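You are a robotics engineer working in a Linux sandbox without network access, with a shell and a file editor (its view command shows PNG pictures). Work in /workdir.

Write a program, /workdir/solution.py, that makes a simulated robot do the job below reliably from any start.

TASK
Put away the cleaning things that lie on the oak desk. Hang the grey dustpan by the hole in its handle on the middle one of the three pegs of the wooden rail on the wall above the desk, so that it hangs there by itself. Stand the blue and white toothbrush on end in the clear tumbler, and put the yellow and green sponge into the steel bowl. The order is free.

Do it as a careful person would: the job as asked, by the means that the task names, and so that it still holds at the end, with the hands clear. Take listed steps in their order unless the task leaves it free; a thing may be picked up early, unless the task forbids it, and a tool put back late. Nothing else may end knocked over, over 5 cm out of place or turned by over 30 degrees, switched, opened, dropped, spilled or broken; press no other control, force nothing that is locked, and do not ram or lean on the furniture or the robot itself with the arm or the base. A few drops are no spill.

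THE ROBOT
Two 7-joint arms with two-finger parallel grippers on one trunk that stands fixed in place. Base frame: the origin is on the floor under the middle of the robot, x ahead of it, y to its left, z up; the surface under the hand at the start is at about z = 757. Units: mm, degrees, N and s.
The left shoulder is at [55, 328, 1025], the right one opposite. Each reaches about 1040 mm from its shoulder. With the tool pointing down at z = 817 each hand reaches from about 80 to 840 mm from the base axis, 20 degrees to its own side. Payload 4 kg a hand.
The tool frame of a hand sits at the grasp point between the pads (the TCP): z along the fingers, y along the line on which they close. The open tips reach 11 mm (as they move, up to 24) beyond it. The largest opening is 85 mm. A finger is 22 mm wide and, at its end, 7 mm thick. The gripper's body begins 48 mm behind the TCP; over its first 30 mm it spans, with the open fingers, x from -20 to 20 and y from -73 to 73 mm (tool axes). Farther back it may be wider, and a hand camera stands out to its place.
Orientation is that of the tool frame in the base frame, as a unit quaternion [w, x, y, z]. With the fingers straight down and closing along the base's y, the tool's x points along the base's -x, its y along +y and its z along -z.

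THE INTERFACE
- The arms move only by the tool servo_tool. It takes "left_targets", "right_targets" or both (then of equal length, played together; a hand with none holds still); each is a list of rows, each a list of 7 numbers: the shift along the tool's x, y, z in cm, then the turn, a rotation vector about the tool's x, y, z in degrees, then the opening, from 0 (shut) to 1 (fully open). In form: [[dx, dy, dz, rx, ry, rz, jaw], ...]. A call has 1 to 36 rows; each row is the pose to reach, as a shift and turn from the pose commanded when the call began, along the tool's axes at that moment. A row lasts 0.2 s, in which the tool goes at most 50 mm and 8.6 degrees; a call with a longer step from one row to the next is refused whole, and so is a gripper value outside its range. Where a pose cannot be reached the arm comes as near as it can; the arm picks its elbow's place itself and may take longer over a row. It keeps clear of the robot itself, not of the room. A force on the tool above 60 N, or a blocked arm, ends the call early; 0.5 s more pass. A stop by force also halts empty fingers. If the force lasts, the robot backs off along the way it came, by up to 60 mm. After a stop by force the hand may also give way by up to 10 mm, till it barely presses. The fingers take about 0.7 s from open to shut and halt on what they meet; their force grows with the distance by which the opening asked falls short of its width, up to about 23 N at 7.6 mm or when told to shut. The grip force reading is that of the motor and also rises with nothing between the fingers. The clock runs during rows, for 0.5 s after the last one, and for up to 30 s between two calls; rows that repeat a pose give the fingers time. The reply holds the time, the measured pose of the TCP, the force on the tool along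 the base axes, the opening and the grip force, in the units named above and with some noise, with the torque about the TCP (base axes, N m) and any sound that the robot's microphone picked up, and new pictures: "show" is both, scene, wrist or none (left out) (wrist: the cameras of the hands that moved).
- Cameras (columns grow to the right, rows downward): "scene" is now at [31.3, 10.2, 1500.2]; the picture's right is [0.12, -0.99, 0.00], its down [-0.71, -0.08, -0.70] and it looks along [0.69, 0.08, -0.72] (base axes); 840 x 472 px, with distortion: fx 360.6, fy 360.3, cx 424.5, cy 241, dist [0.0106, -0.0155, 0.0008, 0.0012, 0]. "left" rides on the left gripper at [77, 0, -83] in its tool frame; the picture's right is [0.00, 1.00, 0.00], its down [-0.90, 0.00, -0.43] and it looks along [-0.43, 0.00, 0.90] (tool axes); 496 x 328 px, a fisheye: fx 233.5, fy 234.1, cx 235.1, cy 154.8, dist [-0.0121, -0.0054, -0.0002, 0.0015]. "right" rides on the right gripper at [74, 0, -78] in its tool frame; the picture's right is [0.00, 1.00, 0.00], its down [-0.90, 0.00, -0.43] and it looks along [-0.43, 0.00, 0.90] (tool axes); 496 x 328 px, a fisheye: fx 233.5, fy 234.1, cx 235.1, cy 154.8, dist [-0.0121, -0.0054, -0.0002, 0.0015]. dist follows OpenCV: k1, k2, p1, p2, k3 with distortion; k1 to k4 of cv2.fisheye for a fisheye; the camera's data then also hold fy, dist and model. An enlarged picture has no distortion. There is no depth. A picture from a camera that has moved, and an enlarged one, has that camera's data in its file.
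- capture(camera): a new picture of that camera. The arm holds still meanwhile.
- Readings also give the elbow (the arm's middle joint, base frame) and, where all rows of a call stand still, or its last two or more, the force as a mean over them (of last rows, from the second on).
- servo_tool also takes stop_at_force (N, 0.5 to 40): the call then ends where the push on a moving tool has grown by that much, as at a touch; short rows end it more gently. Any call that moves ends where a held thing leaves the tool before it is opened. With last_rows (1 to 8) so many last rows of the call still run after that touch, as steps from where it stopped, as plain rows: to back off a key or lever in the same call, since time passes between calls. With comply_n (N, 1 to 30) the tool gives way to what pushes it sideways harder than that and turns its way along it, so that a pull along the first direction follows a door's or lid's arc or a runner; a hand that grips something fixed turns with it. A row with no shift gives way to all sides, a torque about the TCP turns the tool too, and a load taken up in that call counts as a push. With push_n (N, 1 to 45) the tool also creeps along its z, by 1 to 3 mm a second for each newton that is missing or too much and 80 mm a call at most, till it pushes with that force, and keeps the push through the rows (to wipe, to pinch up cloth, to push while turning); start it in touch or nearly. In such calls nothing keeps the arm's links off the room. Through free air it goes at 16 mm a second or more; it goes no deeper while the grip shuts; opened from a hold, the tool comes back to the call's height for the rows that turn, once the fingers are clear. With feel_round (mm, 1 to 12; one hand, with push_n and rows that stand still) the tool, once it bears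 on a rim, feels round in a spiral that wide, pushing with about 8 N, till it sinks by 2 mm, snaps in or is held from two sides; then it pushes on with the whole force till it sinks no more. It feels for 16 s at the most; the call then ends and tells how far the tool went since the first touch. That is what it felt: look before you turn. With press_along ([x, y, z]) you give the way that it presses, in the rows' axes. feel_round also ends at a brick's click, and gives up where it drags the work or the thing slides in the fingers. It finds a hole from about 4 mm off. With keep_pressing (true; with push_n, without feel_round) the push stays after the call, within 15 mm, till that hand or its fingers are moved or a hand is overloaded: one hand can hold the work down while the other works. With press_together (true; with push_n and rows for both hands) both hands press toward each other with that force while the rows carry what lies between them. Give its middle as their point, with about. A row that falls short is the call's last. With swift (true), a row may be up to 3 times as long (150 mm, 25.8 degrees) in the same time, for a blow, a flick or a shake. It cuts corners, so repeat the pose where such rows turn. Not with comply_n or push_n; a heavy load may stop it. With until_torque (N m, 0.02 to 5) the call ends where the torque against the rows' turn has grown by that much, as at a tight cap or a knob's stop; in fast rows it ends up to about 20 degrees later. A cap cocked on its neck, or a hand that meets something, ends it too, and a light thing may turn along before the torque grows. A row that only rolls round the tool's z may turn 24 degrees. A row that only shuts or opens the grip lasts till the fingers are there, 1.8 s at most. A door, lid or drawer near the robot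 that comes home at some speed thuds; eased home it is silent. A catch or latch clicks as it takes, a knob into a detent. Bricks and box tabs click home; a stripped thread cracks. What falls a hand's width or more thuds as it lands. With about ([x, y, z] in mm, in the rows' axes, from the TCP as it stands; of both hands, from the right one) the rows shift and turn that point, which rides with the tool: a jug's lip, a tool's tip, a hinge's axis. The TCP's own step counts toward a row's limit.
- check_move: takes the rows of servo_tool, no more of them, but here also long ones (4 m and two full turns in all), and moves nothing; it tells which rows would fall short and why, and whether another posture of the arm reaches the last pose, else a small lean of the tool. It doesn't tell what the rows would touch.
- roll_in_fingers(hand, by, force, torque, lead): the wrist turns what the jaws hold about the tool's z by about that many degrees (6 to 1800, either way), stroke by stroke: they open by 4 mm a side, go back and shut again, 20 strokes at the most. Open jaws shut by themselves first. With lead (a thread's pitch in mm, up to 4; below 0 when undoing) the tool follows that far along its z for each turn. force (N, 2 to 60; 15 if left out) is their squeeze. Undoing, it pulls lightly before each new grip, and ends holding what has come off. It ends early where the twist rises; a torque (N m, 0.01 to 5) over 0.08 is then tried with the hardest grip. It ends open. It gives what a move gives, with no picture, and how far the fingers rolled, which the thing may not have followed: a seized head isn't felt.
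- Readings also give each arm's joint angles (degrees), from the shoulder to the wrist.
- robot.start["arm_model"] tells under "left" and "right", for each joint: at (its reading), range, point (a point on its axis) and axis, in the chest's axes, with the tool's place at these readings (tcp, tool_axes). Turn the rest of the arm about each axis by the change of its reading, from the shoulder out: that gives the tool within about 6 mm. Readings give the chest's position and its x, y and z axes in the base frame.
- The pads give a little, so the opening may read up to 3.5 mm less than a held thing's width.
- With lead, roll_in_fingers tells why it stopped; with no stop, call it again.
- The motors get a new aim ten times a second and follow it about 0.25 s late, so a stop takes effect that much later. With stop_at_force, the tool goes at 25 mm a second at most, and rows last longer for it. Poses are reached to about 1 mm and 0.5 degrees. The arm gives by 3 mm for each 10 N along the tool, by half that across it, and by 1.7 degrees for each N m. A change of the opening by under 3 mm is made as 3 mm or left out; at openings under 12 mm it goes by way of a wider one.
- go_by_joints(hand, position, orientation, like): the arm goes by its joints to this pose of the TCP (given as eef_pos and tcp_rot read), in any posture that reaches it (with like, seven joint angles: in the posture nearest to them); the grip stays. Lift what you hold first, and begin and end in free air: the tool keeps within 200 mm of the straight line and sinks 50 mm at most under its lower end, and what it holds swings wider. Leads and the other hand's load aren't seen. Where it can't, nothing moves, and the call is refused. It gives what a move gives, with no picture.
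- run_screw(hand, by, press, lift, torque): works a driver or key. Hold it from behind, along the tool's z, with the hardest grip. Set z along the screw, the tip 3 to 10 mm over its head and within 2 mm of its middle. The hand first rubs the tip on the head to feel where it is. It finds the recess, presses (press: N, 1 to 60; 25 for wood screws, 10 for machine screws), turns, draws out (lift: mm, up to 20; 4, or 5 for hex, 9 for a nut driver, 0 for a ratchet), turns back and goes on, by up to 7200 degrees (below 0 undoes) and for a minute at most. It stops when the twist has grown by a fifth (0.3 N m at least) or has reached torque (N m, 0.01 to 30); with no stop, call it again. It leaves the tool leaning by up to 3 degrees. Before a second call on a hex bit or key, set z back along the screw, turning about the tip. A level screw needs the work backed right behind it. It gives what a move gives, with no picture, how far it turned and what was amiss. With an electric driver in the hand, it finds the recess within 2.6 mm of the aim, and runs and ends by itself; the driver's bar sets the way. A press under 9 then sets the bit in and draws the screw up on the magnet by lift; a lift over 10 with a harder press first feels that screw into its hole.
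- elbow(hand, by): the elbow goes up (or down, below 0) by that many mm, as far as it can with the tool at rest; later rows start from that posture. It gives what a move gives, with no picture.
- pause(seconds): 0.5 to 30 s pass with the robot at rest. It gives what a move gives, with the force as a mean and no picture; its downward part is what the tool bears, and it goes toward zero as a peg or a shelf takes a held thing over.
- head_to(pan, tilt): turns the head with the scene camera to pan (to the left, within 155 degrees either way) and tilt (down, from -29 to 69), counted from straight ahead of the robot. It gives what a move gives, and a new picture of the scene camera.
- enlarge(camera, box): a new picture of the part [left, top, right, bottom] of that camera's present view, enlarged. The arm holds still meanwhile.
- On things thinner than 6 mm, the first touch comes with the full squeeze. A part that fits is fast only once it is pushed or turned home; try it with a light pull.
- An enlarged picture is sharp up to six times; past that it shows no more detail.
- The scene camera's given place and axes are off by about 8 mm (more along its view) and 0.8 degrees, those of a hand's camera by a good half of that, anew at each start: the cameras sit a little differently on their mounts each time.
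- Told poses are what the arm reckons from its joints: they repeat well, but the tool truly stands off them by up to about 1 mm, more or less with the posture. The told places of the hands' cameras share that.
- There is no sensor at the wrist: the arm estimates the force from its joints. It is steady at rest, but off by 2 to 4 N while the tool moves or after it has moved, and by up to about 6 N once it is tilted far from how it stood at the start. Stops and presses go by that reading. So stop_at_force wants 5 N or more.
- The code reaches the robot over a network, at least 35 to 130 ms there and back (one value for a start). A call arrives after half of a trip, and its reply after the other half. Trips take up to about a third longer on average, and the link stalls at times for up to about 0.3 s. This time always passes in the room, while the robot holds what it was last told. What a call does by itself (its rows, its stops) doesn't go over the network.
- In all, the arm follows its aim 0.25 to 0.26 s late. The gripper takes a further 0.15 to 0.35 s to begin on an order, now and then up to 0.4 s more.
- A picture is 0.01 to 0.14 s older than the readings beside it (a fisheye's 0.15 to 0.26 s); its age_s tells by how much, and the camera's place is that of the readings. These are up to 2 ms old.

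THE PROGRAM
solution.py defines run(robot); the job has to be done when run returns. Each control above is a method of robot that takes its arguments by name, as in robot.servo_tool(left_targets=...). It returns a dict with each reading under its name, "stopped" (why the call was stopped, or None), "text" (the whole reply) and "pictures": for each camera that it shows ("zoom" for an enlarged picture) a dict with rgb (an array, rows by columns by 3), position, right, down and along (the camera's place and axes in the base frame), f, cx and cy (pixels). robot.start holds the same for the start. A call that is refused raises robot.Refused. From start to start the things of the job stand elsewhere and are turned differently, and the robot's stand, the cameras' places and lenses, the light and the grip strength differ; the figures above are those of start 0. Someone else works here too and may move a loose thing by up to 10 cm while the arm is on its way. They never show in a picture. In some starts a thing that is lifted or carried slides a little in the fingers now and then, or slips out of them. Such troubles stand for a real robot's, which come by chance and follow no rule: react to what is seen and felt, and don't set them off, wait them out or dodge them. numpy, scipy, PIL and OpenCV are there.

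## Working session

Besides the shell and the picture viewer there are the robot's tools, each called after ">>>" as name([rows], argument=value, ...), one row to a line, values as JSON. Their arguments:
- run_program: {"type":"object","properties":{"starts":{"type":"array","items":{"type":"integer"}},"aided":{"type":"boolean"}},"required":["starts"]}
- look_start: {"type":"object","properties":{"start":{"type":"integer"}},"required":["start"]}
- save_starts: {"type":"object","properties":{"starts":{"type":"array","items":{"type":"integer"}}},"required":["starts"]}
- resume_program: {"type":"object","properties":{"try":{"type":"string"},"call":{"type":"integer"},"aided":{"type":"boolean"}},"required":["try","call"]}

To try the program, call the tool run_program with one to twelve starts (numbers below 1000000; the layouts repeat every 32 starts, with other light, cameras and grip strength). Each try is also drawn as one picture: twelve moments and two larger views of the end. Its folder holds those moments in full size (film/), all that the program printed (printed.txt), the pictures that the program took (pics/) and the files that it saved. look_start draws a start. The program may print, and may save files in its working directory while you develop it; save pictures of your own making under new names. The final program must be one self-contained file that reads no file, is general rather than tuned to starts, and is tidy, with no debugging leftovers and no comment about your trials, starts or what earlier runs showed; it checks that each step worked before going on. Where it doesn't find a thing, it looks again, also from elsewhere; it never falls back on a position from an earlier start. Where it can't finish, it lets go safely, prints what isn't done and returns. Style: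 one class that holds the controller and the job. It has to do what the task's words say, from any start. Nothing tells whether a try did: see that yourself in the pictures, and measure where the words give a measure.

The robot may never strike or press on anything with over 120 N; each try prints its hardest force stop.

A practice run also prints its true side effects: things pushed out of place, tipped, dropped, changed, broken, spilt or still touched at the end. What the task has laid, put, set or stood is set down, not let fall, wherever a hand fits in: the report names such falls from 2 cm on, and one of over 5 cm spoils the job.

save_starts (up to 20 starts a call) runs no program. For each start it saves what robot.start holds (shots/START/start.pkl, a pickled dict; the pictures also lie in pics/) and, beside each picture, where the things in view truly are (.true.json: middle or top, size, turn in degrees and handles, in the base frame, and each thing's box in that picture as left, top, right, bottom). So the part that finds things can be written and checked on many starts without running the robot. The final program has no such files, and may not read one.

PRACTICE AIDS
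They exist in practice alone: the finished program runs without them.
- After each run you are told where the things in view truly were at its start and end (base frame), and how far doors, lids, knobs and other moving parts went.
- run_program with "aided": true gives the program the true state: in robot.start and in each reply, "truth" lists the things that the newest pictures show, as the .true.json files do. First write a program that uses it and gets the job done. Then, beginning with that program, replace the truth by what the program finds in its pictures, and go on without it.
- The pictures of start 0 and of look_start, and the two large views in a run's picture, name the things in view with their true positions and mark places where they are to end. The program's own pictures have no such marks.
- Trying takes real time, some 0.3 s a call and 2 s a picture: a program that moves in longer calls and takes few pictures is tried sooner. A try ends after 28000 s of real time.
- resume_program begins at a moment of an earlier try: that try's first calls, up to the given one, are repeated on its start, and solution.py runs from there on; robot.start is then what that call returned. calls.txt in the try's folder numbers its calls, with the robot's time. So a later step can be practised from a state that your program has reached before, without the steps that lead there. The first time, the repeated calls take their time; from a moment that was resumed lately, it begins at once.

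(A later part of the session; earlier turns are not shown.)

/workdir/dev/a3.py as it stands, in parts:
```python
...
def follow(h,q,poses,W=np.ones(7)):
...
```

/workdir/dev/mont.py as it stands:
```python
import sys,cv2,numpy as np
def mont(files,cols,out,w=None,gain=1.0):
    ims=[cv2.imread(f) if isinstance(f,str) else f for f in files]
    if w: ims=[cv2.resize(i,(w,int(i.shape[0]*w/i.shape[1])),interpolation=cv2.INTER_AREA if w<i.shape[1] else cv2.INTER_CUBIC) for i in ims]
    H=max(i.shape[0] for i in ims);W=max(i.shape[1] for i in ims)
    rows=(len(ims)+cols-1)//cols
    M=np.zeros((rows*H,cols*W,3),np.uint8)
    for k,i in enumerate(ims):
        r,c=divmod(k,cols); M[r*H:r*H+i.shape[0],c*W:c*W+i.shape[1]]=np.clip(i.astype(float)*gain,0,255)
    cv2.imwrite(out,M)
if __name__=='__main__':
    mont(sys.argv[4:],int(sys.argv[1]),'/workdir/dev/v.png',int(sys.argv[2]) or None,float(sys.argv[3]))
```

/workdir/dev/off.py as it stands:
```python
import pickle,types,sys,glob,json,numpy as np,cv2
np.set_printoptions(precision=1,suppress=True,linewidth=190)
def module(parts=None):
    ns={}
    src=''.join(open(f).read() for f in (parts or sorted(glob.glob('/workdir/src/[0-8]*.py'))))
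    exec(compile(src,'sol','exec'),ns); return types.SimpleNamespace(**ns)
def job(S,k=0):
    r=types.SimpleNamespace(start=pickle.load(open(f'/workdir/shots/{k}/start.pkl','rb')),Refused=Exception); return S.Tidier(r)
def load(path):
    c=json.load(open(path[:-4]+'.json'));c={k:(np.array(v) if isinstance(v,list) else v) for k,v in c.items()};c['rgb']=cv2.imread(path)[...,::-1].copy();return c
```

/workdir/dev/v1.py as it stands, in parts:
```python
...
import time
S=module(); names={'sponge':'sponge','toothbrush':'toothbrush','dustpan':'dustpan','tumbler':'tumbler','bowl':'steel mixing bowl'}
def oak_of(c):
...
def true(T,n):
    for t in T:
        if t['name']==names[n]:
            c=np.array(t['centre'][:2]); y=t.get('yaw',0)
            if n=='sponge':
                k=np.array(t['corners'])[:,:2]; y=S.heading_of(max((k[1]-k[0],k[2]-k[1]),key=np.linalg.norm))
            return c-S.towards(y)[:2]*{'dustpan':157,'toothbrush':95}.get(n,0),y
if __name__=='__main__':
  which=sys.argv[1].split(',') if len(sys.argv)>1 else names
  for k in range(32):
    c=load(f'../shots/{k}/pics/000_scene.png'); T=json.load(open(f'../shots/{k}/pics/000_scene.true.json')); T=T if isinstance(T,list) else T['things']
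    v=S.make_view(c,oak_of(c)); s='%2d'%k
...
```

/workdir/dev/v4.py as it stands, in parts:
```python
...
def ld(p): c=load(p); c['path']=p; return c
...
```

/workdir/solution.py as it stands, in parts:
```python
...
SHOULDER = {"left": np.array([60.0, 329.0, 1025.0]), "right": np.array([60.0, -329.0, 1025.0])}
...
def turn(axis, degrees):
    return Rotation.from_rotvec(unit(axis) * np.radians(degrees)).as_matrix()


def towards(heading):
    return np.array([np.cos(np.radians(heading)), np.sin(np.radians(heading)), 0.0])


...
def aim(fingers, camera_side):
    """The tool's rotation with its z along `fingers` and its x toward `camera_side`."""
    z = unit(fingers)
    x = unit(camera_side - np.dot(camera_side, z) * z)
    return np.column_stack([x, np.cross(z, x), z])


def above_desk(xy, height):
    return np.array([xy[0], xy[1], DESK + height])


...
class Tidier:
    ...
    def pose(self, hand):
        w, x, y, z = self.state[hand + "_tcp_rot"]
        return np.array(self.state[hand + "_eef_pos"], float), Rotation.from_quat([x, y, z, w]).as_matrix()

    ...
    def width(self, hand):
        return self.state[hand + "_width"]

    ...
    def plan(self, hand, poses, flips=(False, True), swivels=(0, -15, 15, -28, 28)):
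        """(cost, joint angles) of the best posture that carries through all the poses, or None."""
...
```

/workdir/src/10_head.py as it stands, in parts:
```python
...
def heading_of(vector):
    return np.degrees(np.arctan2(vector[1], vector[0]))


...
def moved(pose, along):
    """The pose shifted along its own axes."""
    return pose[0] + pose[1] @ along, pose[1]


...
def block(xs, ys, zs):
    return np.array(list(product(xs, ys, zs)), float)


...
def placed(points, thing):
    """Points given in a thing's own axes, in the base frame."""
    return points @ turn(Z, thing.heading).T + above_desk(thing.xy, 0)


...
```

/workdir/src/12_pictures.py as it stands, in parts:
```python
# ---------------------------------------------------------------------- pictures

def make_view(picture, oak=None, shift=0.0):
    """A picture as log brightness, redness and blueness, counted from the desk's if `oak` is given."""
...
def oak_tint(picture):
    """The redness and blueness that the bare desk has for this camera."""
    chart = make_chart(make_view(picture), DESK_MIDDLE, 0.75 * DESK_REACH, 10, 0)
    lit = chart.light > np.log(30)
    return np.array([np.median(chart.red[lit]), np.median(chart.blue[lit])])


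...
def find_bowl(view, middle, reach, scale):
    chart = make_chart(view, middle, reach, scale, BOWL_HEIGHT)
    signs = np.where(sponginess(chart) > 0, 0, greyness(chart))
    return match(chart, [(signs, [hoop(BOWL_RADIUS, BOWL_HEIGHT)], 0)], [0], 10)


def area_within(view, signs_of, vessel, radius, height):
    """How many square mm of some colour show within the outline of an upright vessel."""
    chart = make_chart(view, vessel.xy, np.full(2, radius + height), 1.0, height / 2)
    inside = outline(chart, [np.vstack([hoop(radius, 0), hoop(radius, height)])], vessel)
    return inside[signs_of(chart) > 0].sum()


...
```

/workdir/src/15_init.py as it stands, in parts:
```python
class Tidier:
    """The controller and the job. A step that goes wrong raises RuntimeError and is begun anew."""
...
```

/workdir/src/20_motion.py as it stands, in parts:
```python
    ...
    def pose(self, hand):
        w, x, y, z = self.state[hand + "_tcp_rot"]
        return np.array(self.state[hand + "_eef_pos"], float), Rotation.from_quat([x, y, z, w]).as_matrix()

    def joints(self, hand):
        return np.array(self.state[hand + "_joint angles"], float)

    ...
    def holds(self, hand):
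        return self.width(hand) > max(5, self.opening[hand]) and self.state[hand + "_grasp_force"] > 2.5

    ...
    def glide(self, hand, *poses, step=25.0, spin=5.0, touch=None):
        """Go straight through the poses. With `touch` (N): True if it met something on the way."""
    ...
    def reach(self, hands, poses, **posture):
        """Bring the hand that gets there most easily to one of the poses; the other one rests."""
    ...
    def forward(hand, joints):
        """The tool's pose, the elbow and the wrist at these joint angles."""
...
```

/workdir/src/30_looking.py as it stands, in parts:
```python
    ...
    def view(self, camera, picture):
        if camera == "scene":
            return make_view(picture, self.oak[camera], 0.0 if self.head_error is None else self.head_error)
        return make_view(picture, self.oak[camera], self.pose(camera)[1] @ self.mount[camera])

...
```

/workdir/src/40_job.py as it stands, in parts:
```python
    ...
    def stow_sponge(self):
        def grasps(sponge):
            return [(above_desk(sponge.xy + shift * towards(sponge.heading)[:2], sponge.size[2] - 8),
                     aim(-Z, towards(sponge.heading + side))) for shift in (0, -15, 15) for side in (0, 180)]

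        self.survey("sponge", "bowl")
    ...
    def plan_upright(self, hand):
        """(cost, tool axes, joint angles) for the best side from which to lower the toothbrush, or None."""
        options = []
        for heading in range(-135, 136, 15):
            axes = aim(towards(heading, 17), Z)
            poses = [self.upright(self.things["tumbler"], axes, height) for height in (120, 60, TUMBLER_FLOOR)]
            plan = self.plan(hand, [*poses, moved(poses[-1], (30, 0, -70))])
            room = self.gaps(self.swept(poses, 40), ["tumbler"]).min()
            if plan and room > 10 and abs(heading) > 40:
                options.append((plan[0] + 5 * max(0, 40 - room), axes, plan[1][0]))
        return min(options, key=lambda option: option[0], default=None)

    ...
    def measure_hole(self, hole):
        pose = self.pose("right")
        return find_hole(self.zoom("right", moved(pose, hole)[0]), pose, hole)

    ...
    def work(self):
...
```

```bash
cd /workdir/dev && cat > mock.py <<'E'
from v1 import *
from a3 import follow
from scipy.spatial.transform import Rotation
X,Y,Z=np.eye(3)
class Refused(Exception): pass
class Bot:
    Refused=Refused
    def __init__(s,k):
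        s.start=pickle.load(open(f'/workdir/shots/{k}/start.pkl','rb')); s.q={h:np.array(s.start[h+'_joint angles']) for h in('left','right')}; s.w={'left':85,'right':85}; s.f={'left':0,'right':0}; s.t=0; s.log=[]; s.marg=99
    def rep(s,stopped=None):
        d={'stopped':stopped,'pictures':{'scene':s.start['pictures']['scene']}}
        for h in s.q:
            p,R=S.Tidier.forward(h,s.q[h])[0]; x,y,z,w=Rotation.from_matrix(R).as_quat()
            d.update({h+'_eef_pos':p,h+'_tcp_rot':[w,x,y,z],h+'_joint angles':s.q[h],h+'_width':s.w[h],h+'_grasp_force':s.f[h]})
        return d
    def servo_tool(s,stop_at_force=None,**kw):
        (k,rows),=kw.items(); h=k[:-8]; p,R=S.Tidier.forward(h,s.q[h])[0]; rows=np.array(rows)
        assert len(rows)<=36; d=np.diff(np.vstack([np.zeros(7),rows]),axis=0); assert np.linalg.norm(d[:,:3],axis=1).max()<5 and np.linalg.norm(d[:,3:6],axis=1).max()<8.6
        t=follow(h,s.q[h],[(p+R@r[:3]*10,R@Rotation.from_rotvec(r[3:6],degrees=True).as_matrix()) for r in rows]); s.q[h]=t[-1]
        m=np.minimum(t-s.lim[:,0],s.lim[:,1]-t).min(0); jump=np.abs(np.diff(t,axis=0)).max(initial=0)
        if m.min()<4 or jump>18: s.log.append('!%s j%d m%.0f jump%.0f at %s'%(h[0],m.argmin()+1,m.min(),jump,p.round()))
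        o=rows[-1,6]*85; n=s.cur; wd={'sponge':47,'toothbrush':10.7,'dustpan':21.5}.get(n,0)
        s.w[h],s.f[h]=(wd,20) if o<wd else (o,0); s.t+=0.2*len(rows)+.6
        return s.rep('force' if stop_at_force==8 else None)
    def go_by_joints(s,hand,position,orientation,like):
        s.t+=np.abs(s.q[hand]-like).max()/20+1; s.q[hand]=np.array(like); return s.rep()
    def head_to(s,**k): return s.rep()
    def pause(s,**k): return s.rep()
class J(S.Tidier):
    def setup(s,k,move=None):
        T=json.load(open(f'../shots/{k}/pics/000_scene.true.json')); T=T if isinstance(T,list) else T['things']
        s.T={n:S.Thing(*true(T,n),S.SPONGE_SIZES[0] if n=='sponge' else None) for n in names}; s.robot.lim=s.limits
        v=s.view('scene',s.robot.start['pictures']['scene']); s.head_error=np.r_[s.T['bowl'].xy-S.find_bowl(v,S.DESK_MIDDLE,S.DESK_REACH,3)[1].xy,0]; s.v=s.view('scene',s.robot.start['pictures']['scene'])
        s.tip=np.r_[s.T['dustpan'].xy+[157+290-33,-350],1227]; s.cl=None; s.robot.cur=None
    def glance(s,*a): return s.v
    def spot(s,v,n): s.things[n]=s.T[n]; return True
    def survey(s,*w):
        d=s.done; s.done=set() if s.cl is None else d; super().survey(*w); s.done=d; s.cl=s.cl or s.clutter; s.clutter=s.cl; s.robot.cur=w[0]
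    def locate(s,c,n): return s.things[n]
    def look(s,c): return None
    def zoom(s,*a): return None
    def find_peg(s):
        s.wall=s.tip[0]+68; s.reach(['right'],[S.moved((s.tip,S.PEG_AXES),(-45,0,-90))],flips=[True],swivels=[-15])
        for y in (-24,24): s.glide('right',S.moved((s.tip,S.PEG_AXES),(-75,y,-20)))
        s.glide('right',S.moved((s.tip,S.PEG_AXES),(-75,0,-90))); s.peg_tip=s.tip
    def measure_hole(s,h): return 1,np.array([76,0,0.])
    def drag_dustpan(s):
        a=s.things['dustpan']; t0=time.time(); super().drag_dustpan(); b=s.things['dustpan']; s.robot.log.append('drag %s h%d %.1fs'%((b.xy-a.xy).round(),b.heading,time.time()-t0)); s.T['dustpan']=b
    def plan_upright(s,h):
        r=super().plan_upright(h); s.up=getattr(s,'up',{}); s.up[h[0]]=r and round(S.heading_of(r[1][:,2])); return r
g=S.Tidier.work.__globals__; g['area_within']=lambda *a:1e5; g['find_hole']=lambda *a:(1,0); g['ROUNDS']=2
if __name__=='__main__':
  ims=[]
  for k in map(int,sys.argv[1:] or range(32)):
    b=Bot(k); j=J(b); j.setup(k); print(k,end=' '); j.work(); print('   t%.0f'%b.t,getattr(j,'up',None),*b.log,flush=True)
    im=np.full((256,156,3),255,np.uint8); P=((j.cl.data-(S.DESK_MIDDLE-S.DESK_REACH))/5).round().astype(int); im[P[:,1],P[:,0]]=0
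    cv2.polylines(im,[((S.placed(S.block((112,328),(-122,122),(0,)),j.T['dustpan'])[[0,1,3,2],:2]-(S.DESK_MIDDLE-S.DESK_REACH))/5).astype(np.int32)],True,(0,0,255)); ims.append(im.transpose(1,0,2)[::-1,::-1])
  from mont import mont
  mont(ims,6,'v.png')
E
time python3 mock.py
```

```text
0 All three things are put away.
   t172 {'l': -120, 'r': 105} drag [-40. -40.] h0 0.2s
1 All three things are put away.
   t172 {'l': -75, 'r': -45} drag [-40. -40.] h0 0.2s
2 All three things are put away.
   t155 {'l': -120, 'r': -45} drag [-40. -40.] h0 0.2s
3 All three things are put away.
   t161 {'l': -105, 'r': -45} drag [-120.    0.] h0 0.5s
4 All three things are put away.
   t163 {'l': -120, 'r': -45} drag [-40. -40.] h0 0.2s
5 All three things are put away.
   t142 {'l': -105, 'r': -60}
6 All three things are put away.
   t163 {'l': -105, 'r': -45} drag [-60. -60.] h0 0.3s
7 All three things are put away.
   t139 {'l': -75, 'r': -60}
8 All three things are put away.
   t154 {'l': -105, 'r': -45} drag [-40. -40.] h0 0.2s
9 All three things are put away.
   t166 {'l': 45, 'r': -45} drag [-120.    0.] h0 0.5s
10 All three things are put away.
   t178 {'l': 45, 'r': -45} drag [-40. -40.] h0 0.2s
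11 All three things are put away.
   t176 {'l': -90, 'r': -45} drag [-60. -60.] h0 0.3s
12 All three things are put away.
   t182 {'l': -75, 'r': 105} drag [-160.  -20.] h0 0.9s
13 All three things are put away.
   t158 {'l': -120, 'r': -45} drag [-40. -40.] h0 0.1s
14 All three things are put away.
   t164 {'l': -120, 'r': -45} drag [-40. -40.] h0 0.2s
15 All three things are put away.
   t172 {'l': -105, 'r': -45} drag [-60. -60.] h0 0.3s
16 stow_sponge: no hand can get at the sponge
All three things are put away.
   t173 {'l': -105, 'r': 105} drag [-80.   0.] h0 0.3s !r j4 m4 jump4 at [ 300. -243.  882.] !r j4 m4 jump0 at [ 300. -243.  781.]
17 All three things are put away.
   t178 {'l': -90, 'r': -45} drag [-100.  -20.] h0 0.4s
18 All three things are put away.
   t156 {'l': -120, 'r': -45} drag [-40. -40.] h0 0.2s
19 All three things are put away.
   t164 {'l': -75, 'r': -45}
20 All three things are put away.
   t164 {'l': -105, 'r': -45} drag [-80.   0.] h0 0.4s
21 All three things are put away.
   t167 {'l': -105, 'r': 120} drag [-60. -60.] h0 0.3s
22 All three things are put away.
   t177 {'l': -60, 'r': -45} drag [-40. -40.] h0 0.2s
23 All three things are put away.
   t170 {'l': -105, 'r': -45} drag [-40. -40.] h0 0.2s
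24 All three things are put away.
   t165 {'l': -105, 'r': -45} drag [-40. -40.] h0 0.2s
25 All three things are put away.
   t173 {'l': -120, 'r': -45} drag [-40. -40.] h0 0.2s
26 stow_sponge: no hand can get at the sponge
stow_sponge: no hand can get at the sponge
Not put away: sponge.
   t144 {'l': -120, 'r': 120} drag [-20. -60.] h0 0.2s
27 stow_sponge: no hand can get at the sponge
All three things are put away.
   t181 {'l': 45, 'r': -45} drag [ -0. -80.] h0 0.3s
28 All three things are put away.
   t173 {'l': -105, 'r': -45} drag [-40. -40.] h0 0.2s
29 All three things are put away.
   t158 {'l': -120, 'r': -45} drag [-60. -60.] h0 0.3s
30 All three things are put away.
   t145 {'l': 45, 'r': -45}
31 All three things are put away.
   t163 {'l': -75, 'r': -45} drag [-40. -40.] h0 0.2s
real	1m15.495s
user	1m12.857s
sys	0m3.142s
```

View /workdir/dev/v.png

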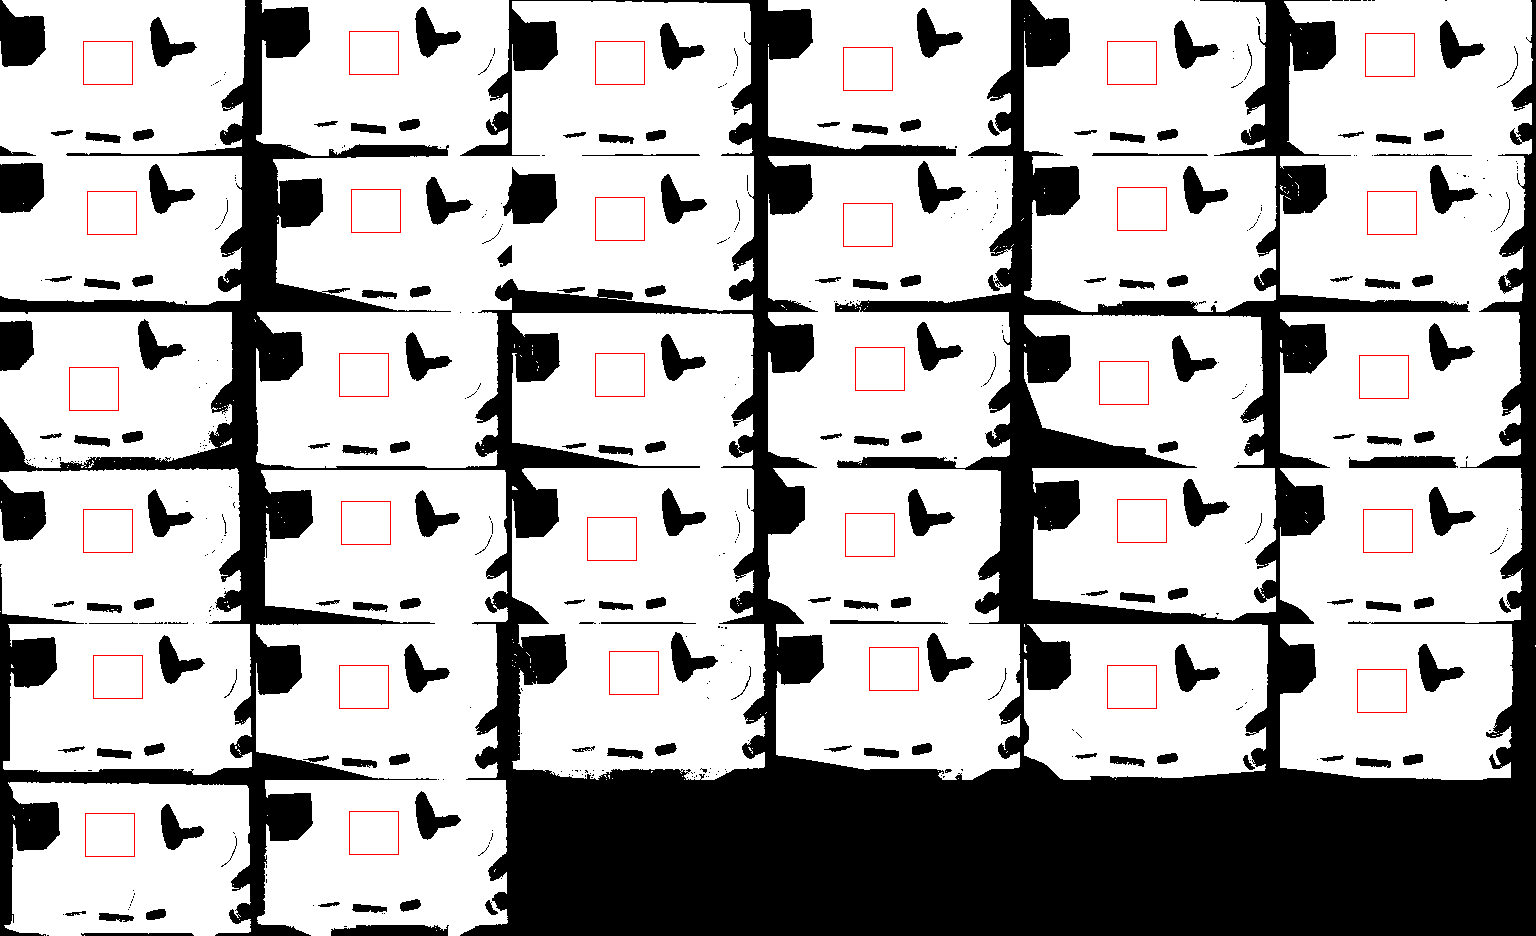

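```bash
cd /workdir && python3 - <<'E'
import cv2,sys
sys.path.insert(0,'dev')
from mont import mont
ims=[cv2.imread(f'shots/{k}/pics/000_scene.png')[150:472,200:640] for k in (16,26,27)]
mont(ims,3,'dev/w.png',620,1.3)
E
```

```text
(no output)
```

View /workdir/dev/w.png

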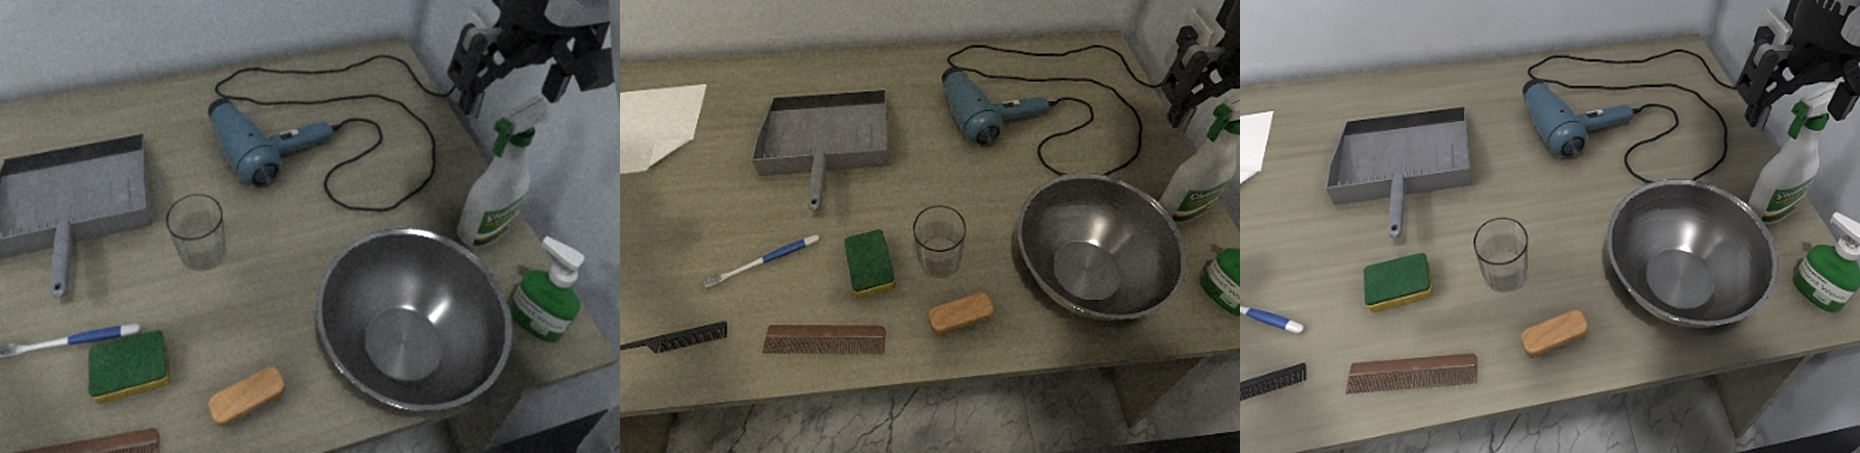

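```bash
cd /workdir && python3 - <<'E'
p='src/40_job.py'; s=open(p).read()
s=s.replace('''            return [(above_desk(sponge.xy + shift * towards(sponge.heading)[:2], sponge.size[2] - 8),
                     aim(-Z, towards(sponge.heading + side))) for shift in (0, -15, 15) for side in (0, 180)]
''','''            along = towards(sponge.heading)
            return [(above_desk(sponge.xy + shift * along[:2], sponge.size[2] - 8 + abs(lean) / 3),
                     turn(along, lean) @ aim(-Z, side * along))
                    for lean in (0, -14, 14) for shift in (0, -15, 15) for side in (1, -1)]
''')
s=s.replace('''            if plan and room > 10 and abs(heading) > 40:
                options.append((plan[0] + 5 * max(0, 40 - room), axes, plan[1][0]))''','''            if plan and room > 10:
                crossing_over = heading * SHOULDER[hand][1] > 0
                options.append((plan[0] + 5 * max(0, 40 - room) + 150 * crossing_over, axes, plan[1][0]))''')
s=s.replace("for heading in range(-135, 136, 15):","for heading in (*range(-135, -44, 15), *range(45, 136, 15)):")
open(p,'w').write(s)
E
cat > dev/trace.py <<'E'


# ---- dev trace
import time as _t
np.set_printoptions(precision=1, suppress=True, linewidth=200)
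_J = [None]
def _log(*a): print('%5.1f' % _J[0].state['time_s'], *a)
def _wrapf(name, f, fmt):
    def g(*a, **k):
        t0 = _t.process_time(); r = f(*a, **k); s = fmt(r, *a)
        if s: _log(name, s)
        return r
    return g
for _n, _s in list(SEARCHES.items()):
    SEARCHES[_n] = _s._replace(find=_wrapf(_n[:5], _s.find, lambda r, v, m, reach, sc: None if reach[1] > 600 and r[0] > 0.72 else '%s %.2f %s %.1f' % ('H' if v.eye[2] > 1400 else 'h', r[0], r[1].xy, r[1].heading)))
find_hole = _wrapf('hole', find_hole, lambda r, *a: '%.2f %s' % r)
find_rail = _wrapf('rail', find_rail, lambda r, *a: '%.2f %s' % r)
crossing = _wrapf('tip', crossing, lambda r, *a: '%s %.2f' % r)
area_within = _wrapf('area', area_within, lambda r, *a: '%.0f' % r)
_init = Tidier.__init__
def _i(s, r): _J[0] = s; _init(s, r)
Tidier.__init__ = _i
Tidier.grip = _wrapf('grip', Tidier.grip, lambda r, s, h, n, *a: '%s %s w%.1f f%.0f' % (h[0], s.pose(h)[0], s.width(h), s.state[h + '_grasp_force']))
_rel = Tidier.release
def _r(s, h, *a): _log('release', h[0], s.pose(h)[0], 'w', s.width(h)); _rel(s, h, *a)
Tidier.release = _r
_g = Tidier.glide
def _gl(s, h, *p, **k):
    r = _g(s, h, *p, **k)
    if k.get('step') in (5, 10): _log('  peg err', (moved(s.pose(h), 76 * X)[0] - moved(p[-1], 76 * X)[0]) @ PEG_AXES, r, s.state[h + '_wrist_force'])
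    return r
Tidier.glide = _gl
_at = Tidier.attempt
def _a(s, step):
    r = _at(s, step)
    if not r: _log('after trouble')
    return r
Tidier.attempt = _a
E
cat > dev/build.sh <<'E'
#!/bin/sh
cd /workdir; cat src/[0-9]*.py > solution.py; [ "$1" = t ] && cat dev/trace.py >> solution.py; python3 -m py_compile solution.py; rm -rf __pycache__
E
chmod +x dev/build.sh; dev/build.sh t; cd dev; python3 mock.py 9 12 16 26 27 30
```

```text
9 All three things are put away.
   t170 {'l': -60, 'r': 105} drag [-120.    0.] h0 0.5s
12 All three things are put away.
   t182 {'l': -75, 'r': 105} drag [-160.  -20.] h0 1.0s
16 All three things are put away.
   t168 {'l': -105, 'r': 105} drag [-80.   0.] h0 0.3s
26 All three things are put away.
   t165 {'l': -120, 'r': 120} drag [-40. -40.] h0 0.2s
27 All three things are put away.
   t180 {'l': -90, 'r': 120} drag [-40. -40.] h0 0.2s
30 All three things are put away.
   t151 {'l': -75, 'r': 105}
```

>>> run_program(starts=[7,6])

```text
start 7: the program ran to its end; ended at 159 s after 79 calls; force stops 0; side effects: none; picture: runs/012_start7/film.png
truly, at the start (base frame, mm): dustpan middle [642.0, 100.0, 789.0], turned 0.0 degrees; middle peg top [932.0, -250.0, 1226.0], turned -90.0 degrees; toothbrush middle [428.0, 340.0, 765.0], turned 59.0 degrees; tumbler middle [455.0, -151.0, 803.0], turned 171.0 degrees; sponge middle [372.0, 70.0, 773.0]; steel mixing bowl middle [350.0, -330.0, 807.0], turned -90.0 degrees; surface spray bottle trigger middle [437.0, -501.0, 982.0], turned to -0.0 degrees (shut 0.0, open 20.0); soap dispenser pump middle [299.0, -525.0, 915.0], slid to -0.0 (shut 0.0, open 13.0); surface spray bottle middle [450.0, -535.0, 892.0], turned -70.0 degrees; tail comb middle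 [295.0, 330.0, 759.0], turned -82.0 degrees; soap dispenser middle [290.0, -530.0, 825.0], turned -150.0 degrees; nail brush middle [290.0, -120.0, 774.0], turned -78.0 degrees
truly, at the end (base frame, mm): dustpan middle [642.0, 100.0, 789.0], turned 0.0 degrees; middle peg top [932.0, -250.0, 1226.0], turned -90.0 degrees; toothbrush middle [457.0, -176.0, 847.0], turned -88.0 degrees; tumbler middle [455.0, -151.0, 803.0], turned 171.0 degrees; sponge middle [342.0, -337.0, 782.0]; steel mixing bowl middle [350.0, -330.0, 807.0], turned -90.0 degrees; surface spray bottle trigger middle [437.0, -501.0, 982.0], turned to -0.0 degrees (shut 0.0, open 20.0); soap dispenser pump middle [299.0, -525.0, 915.0], slid to -0.0 (shut 0.0, open 13.0); surface spray bottle middle [450.0, -535.0, 892.0], turned -70.0 degrees; soap dispenser middle [290.0, -530.0, 825.0], turned -150.0 degrees; nail brush middle [290.0, -120.0, 774.0], turned -78.0 degrees; tail comb middle [295.0, 330.0, 759.0], turned -82.0 degrees; hair dryer switch middle [699.0, -285.0, 801.0], slid to -0.0 (shut 0.0, open 20.0)
truly, parts that move: surface spray bottle trigger turns from 0 (shut) to 20 (open) degrees: -0 at the start, -0 to -0 on the way, -0 at the end; soap dispenser pump slides from 0 (shut) to 13 (open) mm: -0 at the start, -0 to -0 on the way, -0 at the end; hair dryer switch slides from 0 (shut) to 20 (open) mm: -0 at the start, -0 to -0 on the way, -0 at the end
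 15.2 tumbl h 0.88 [ 453.5 -150.2] 0.0
 22.2 tumbl H 0.78 [ 457.5 -165.2] 0.0
 31.1 spong h 0.99 [370.7  70.6] 156.0
 36.6 grip r [371.1  71.  783.1] w45.2 f8
 43.1 bowl h 0.74 [ 346.5 -329.5] 0.0
 44.6 bowl h 0.62 [ 346.5 -328.5] 0.0
 51.0 release r [ 341.1 -337.5  788.1] w 45.6
 54.8 area 7018
 56.4 rail 0.94 [ 942.  -245.6 1227.8]
 61.2 rail 0.97 [ 965.9 -250.5 1221.6]
 67.4 tip [ 898.2 -249.4 1226.4] 0.10
hang_dustpan: no hand can get at the dustpan
 81.5 after trouble
 89.7 tooth h 0.86 [377.7 259.1] 59.0
100.2 grip l [436.9 357.6 782.6] w10.9 f20
113.8 tumbl H 0.60 [ 453.5 -150.2] 0.0
120.0 release l [ 453.1 -156.5  885. ] w 10.9
134.8 area 946
134.8 area 1003
hang_dustpan: no hand can get at the dustpan
139.2 after trouble
hang_dustpan: no hand can get at the dustpan
140.3 after trouble
hang_dustpan: no hand can get at the dustpan
142.8 after trouble
hang_dustpan: no hand can get at the dustpan
145.6 after trouble
hang_dustpan: no hand can get at the dustpan
148.4 after trouble
hang_dustpan: no hand can get at the dustpan
151.2 after trouble
hang_dustpan: no hand can get at the dustpan
154.0 after trouble
hang_dustpan: no hand can get at the dustpan
156.7 after trouble
hang_dustpan: no hand can get at the dustpan
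159.4 after trouble
Not put away: dustpan.

start 6: the program ran to its end; ended at 247 s after 118 calls; force stops 0; side effects: none; picture: runs/012_start6/film.png
truly, at the start (base frame, mm): dustpan middle [692.0, 200.0, 789.0], turned 0.0 degrees; middle peg top [982.0, -150.0, 1226.0], turned -90.0 degrees; toothbrush middle [450.0, 450.0, 765.0], turned -49.0 degrees; tumbler middle [501.0, -46.0, 803.0], turned 94.0 degrees; sponge middle [452.0, 152.0, 773.0]; steel mixing bowl middle [400.0, -230.0, 807.0], turned -90.0 degrees; surface spray bottle trigger middle [487.0, -401.0, 982.0], turned to -0.0 degrees (shut 0.0, open 20.0); soap dispenser pump middle [349.0, -425.0, 915.0], slid to -0.0 (shut 0.0, open 13.0); surface spray bottle middle [500.0, -435.0, 892.0], turned -70.0 degrees; soap dispenser middle [340.0, -430.0, 825.0], turned -150.0 degrees; tail comb middle [345.0, 430.0, 759.0], turned -82.0 degrees; comb middle [330.0, 180.0, 759.0], turned -96.0 degrees; hair dryer plug middle [800.0, -538.0, 897.0], turned -180.0 degrees; hair dryer switch middle [749.0, -185.0, 801.0], slid to -0.0 (shut 0.0, open 20.0)
truly, at the end (base frame, mm): dustpan middle [969.0, -150.0, 1064.0], turned 180.0 degrees; middle peg top [982.0, -150.0, 1226.0], turned -90.0 degrees; toothbrush middle [493.0, -69.0, 848.0], turned -101.0 degrees; tumbler middle [501.0, -46.0, 803.0], turned 94.0 degrees; sponge middle [403.0, -217.0, 783.0]; steel mixing bowl middle [400.0, -230.0, 807.0], turned -90.0 degrees; surface spray bottle trigger middle [487.0, -401.0, 982.0], turned to -0.0 degrees (shut 0.0, open 20.0); soap dispenser pump middle [349.0, -425.0, 915.0], slid to -0.0 (shut 0.0, open 13.0); surface spray bottle middle [500.0, -435.0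, 892.0], turned -70.0 degrees; soap dispenser middle [340.0, -430.0, 825.0], turned -150.0 degrees; tail comb middle [345.0, 430.0, 759.0], turned -82.0 degrees
truly, parts that move: surface spray bottle trigger turns from 0 (shut) to 20 (open) degrees: -0 at the start, -0 to -0 on the way, -0 at the end; soap dispenser pump slides from 0 (shut) to 13 (open) mm: -0 at the start, -0 to -0 on the way, -0 at the end; hair dryer switch slides from 0 (shut) to 20 (open) mm: -0 at the start, -0 to -0 on the way, -0 at the end
 13.9 tumbl h 0.81 [499.  -48.2] 0.0
 18.7 tumbl H 0.77 [500.5 -42.8] 0.0
 27.1 spong h 1.02 [451.2 149.6] 108.9
 32.3 grip r [456.7 136.8 783.8] w45.6 f8
 38.6 bowl h 0.72 [ 395.5 -230.5] 0.0
 40.1 bowl h 0.59 [ 390.5 -237.5] 0.0
 46.3 release r [ 396.3 -228.1  787.9] w 45.6
 49.6 area 7344
 51.1 rail 0.94 [ 994.1 -147.  1231.5]
 60.2 rail 0.97 [1015.4 -153.4 1223. ]
 65.8 tip [ 948.4 -152.1 1227.5] 0.08
 93.2 dustp h 0.82 [530.  200.5] 0.0
100.3 grip l [605.9 199.9 805.4] w21.7 f33
104.5 release l [545.8 140.6 805.3] w 21.7
123.1 dustp h 0.79 [466.9 140.4] 0.0
131.1 grip r [542.5 140.5 805.1] w21.7 f34
131.1 hole 0.44 [68.  -0.   0.1]
148.5 hole 0.37 [62.3  2.  20. ]
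150.4 hole 0.75 [62.7  1.6  1.1]
152.4 hole 0.87 [62.9  1.8  1.2]
154.0   peg err [-0.   0.1  0.4] False [-4.9, 2.3, -5.0]
157.9   peg err [-0.6 -0.4 -0.2] False [-2.0, 2.2, -4.0]
157.9 hole 0.98 [62.7  1.9  1.4]
159.3 release r [ 974.4 -149.9 1159. ] w 21.7
165.0 hole 0.96 [64.3  2.5  3.8]
181.0 tooth h 0.86 [389.7 518.4] -49.0
191.7 grip l [465.2 431.6 782.8] w10.3 f34
stand_toothbrush: stopped in row 7 (left hand): the held thing left the tool; the commanded pose is now the measured one
199.8 after trouble
206.0 tooth h 0.85 [394.8 516.7] -50.9
216.8 grip l [467.7 427.8 783.1] w10.3 f34
226.2 tumbl H 0.69 [499.5 -48.2] 0.0
232.2 release l [497.8 -54.4 886.9] w 10.3
246.7 area 669
246.7 area 702
All three things are put away.
```

View /workdir/runs/012_start6/film.png

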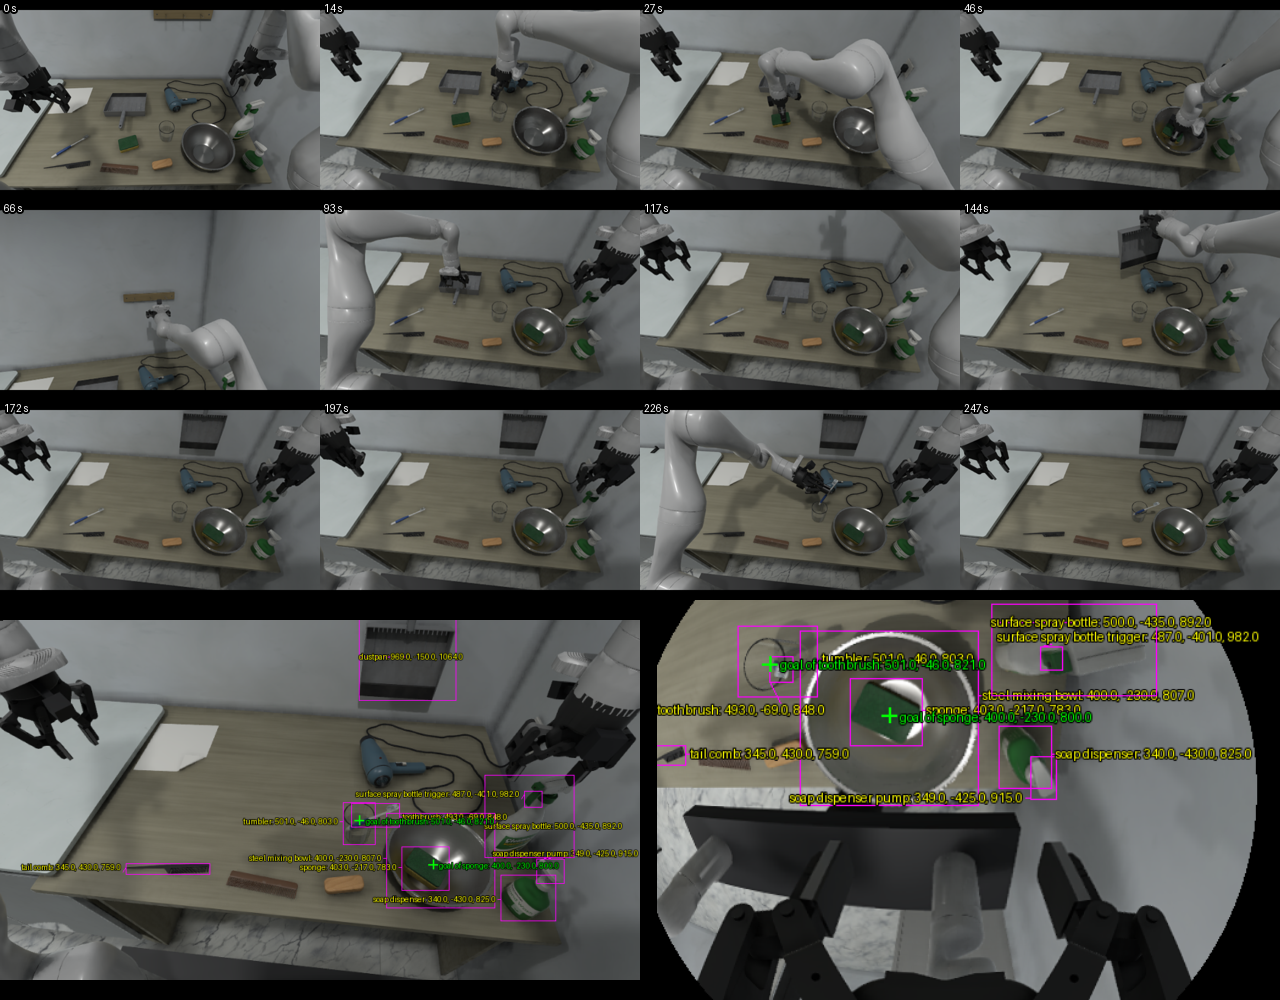

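```bash
cd /workdir/dev && ls ../runs/012_start7/pics/*scene.png && python3 - <<'E'
from v4 import *
import glob
fs=sorted(glob.glob('../runs/012_start7/pics/*scene.png')); oak=S.oak_tint(ld(fs[0]))
for f in fs[:8]:
    v=S.make_view(ld(f),oak); print(f[-14:],*['%s %.2f %s %.0f'%(n[:3],q,t.xy.round(),t.heading) for n,s in S.SEARCHES.items() for q,t in [s.find(v,S.DESK_MIDDLE,S.DESK_REACH,s.far_scale)]])
E
```

```text
../runs/012_start7/pics/000_scene.png
../runs/012_start7/pics/004_scene.png
../runs/012_start7/pics/014_scene.png
../runs/012_start7/pics/015_scene.png
../runs/012_start7/pics/016_scene.png
../runs/012_start7/pics/038_scene.png
../runs/012_start7/pics/053_scene.png
../runs/012_start7/pics/055_scene.png
../runs/012_start7/pics/074_scene.png
../runs/012_start7/pics/086_scene.png
../runs/012_start7/pics/087_scene.png
../runs/012_start7/pics/089_scene.png
../runs/012_start7/pics/090_scene.png
../runs/012_start7/pics/091_scene.png
../runs/012_start7/pics/092_scene.png
../runs/012_start7/pics/093_scene.png
../runs/012_start7/pics/094_scene.png
../runs/012_start7/pics/095_scene.png
../runs/012_start7/pics/096_scene.png
/000_scene.png spo 0.99 [368.  55.] 158 too 0.80 [374. 241.] 59 dus 0.79 [473.  84.] -1 tum 0.85 [ 450. -165.] 0 bow 0.94 [ 346. -346.] 0
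/004_scene.png spo 0.99 [375.  55.] 156 too 0.81 [382. 244.] 60 dus 0.77 [484.  83.] 0 tum 0.83 [ 456. -165.] 0 bow 0.93 [ 352. -348.] 0
/014_scene.png spo 1.00 [375.  55.] 156 too 0.80 [382. 244.] 60 dus 0.77 [483.  87.] -1 tum 0.83 [ 456. -165.] 0 bow 0.93 [ 352. -348.] 0
/015_scene.png spo 1.00 [375.  55.] 156 too 0.80 [382. 244.] 60 dus 0.77 [484.  84.] 0 tum 0.83 [ 456. -165.] 0 bow 0.93 [ 352. -348.] 0
/016_scene.png spo 1.00 [375.  55.] 156 too 0.81 [382. 244.] 60 dus 0.77 [484.  84.] 0 tum 0.85 [ 458. -165.] 0 bow 0.92 [ 352. -348.] 0
/038_scene.png spo 0.00 [ 479. -301.] 75 too 0.00 [625. 585.] 0 dus 0.37 [950. 468.] 112 tum 0.50 [ 621. -382.] 0 bow 0.82 [593.  71.] 0
/053_scene.png spo 0.88 [ 344. -359.] 60 too 0.81 [382. 244.] 60 dus 0.77 [484.  84.] 0 tum 0.84 [ 456. -165.] 0 bow 0.76 [599.  76.] 0
/055_scene.png spo 0.87 [ 344. -359.] 60 too 0.81 [382. 244.] 60 dus 0.77 [484.  84.] 0 tum 0.84 [ 456. -165.] 0 bow 0.75 [599.  78.] 0
```

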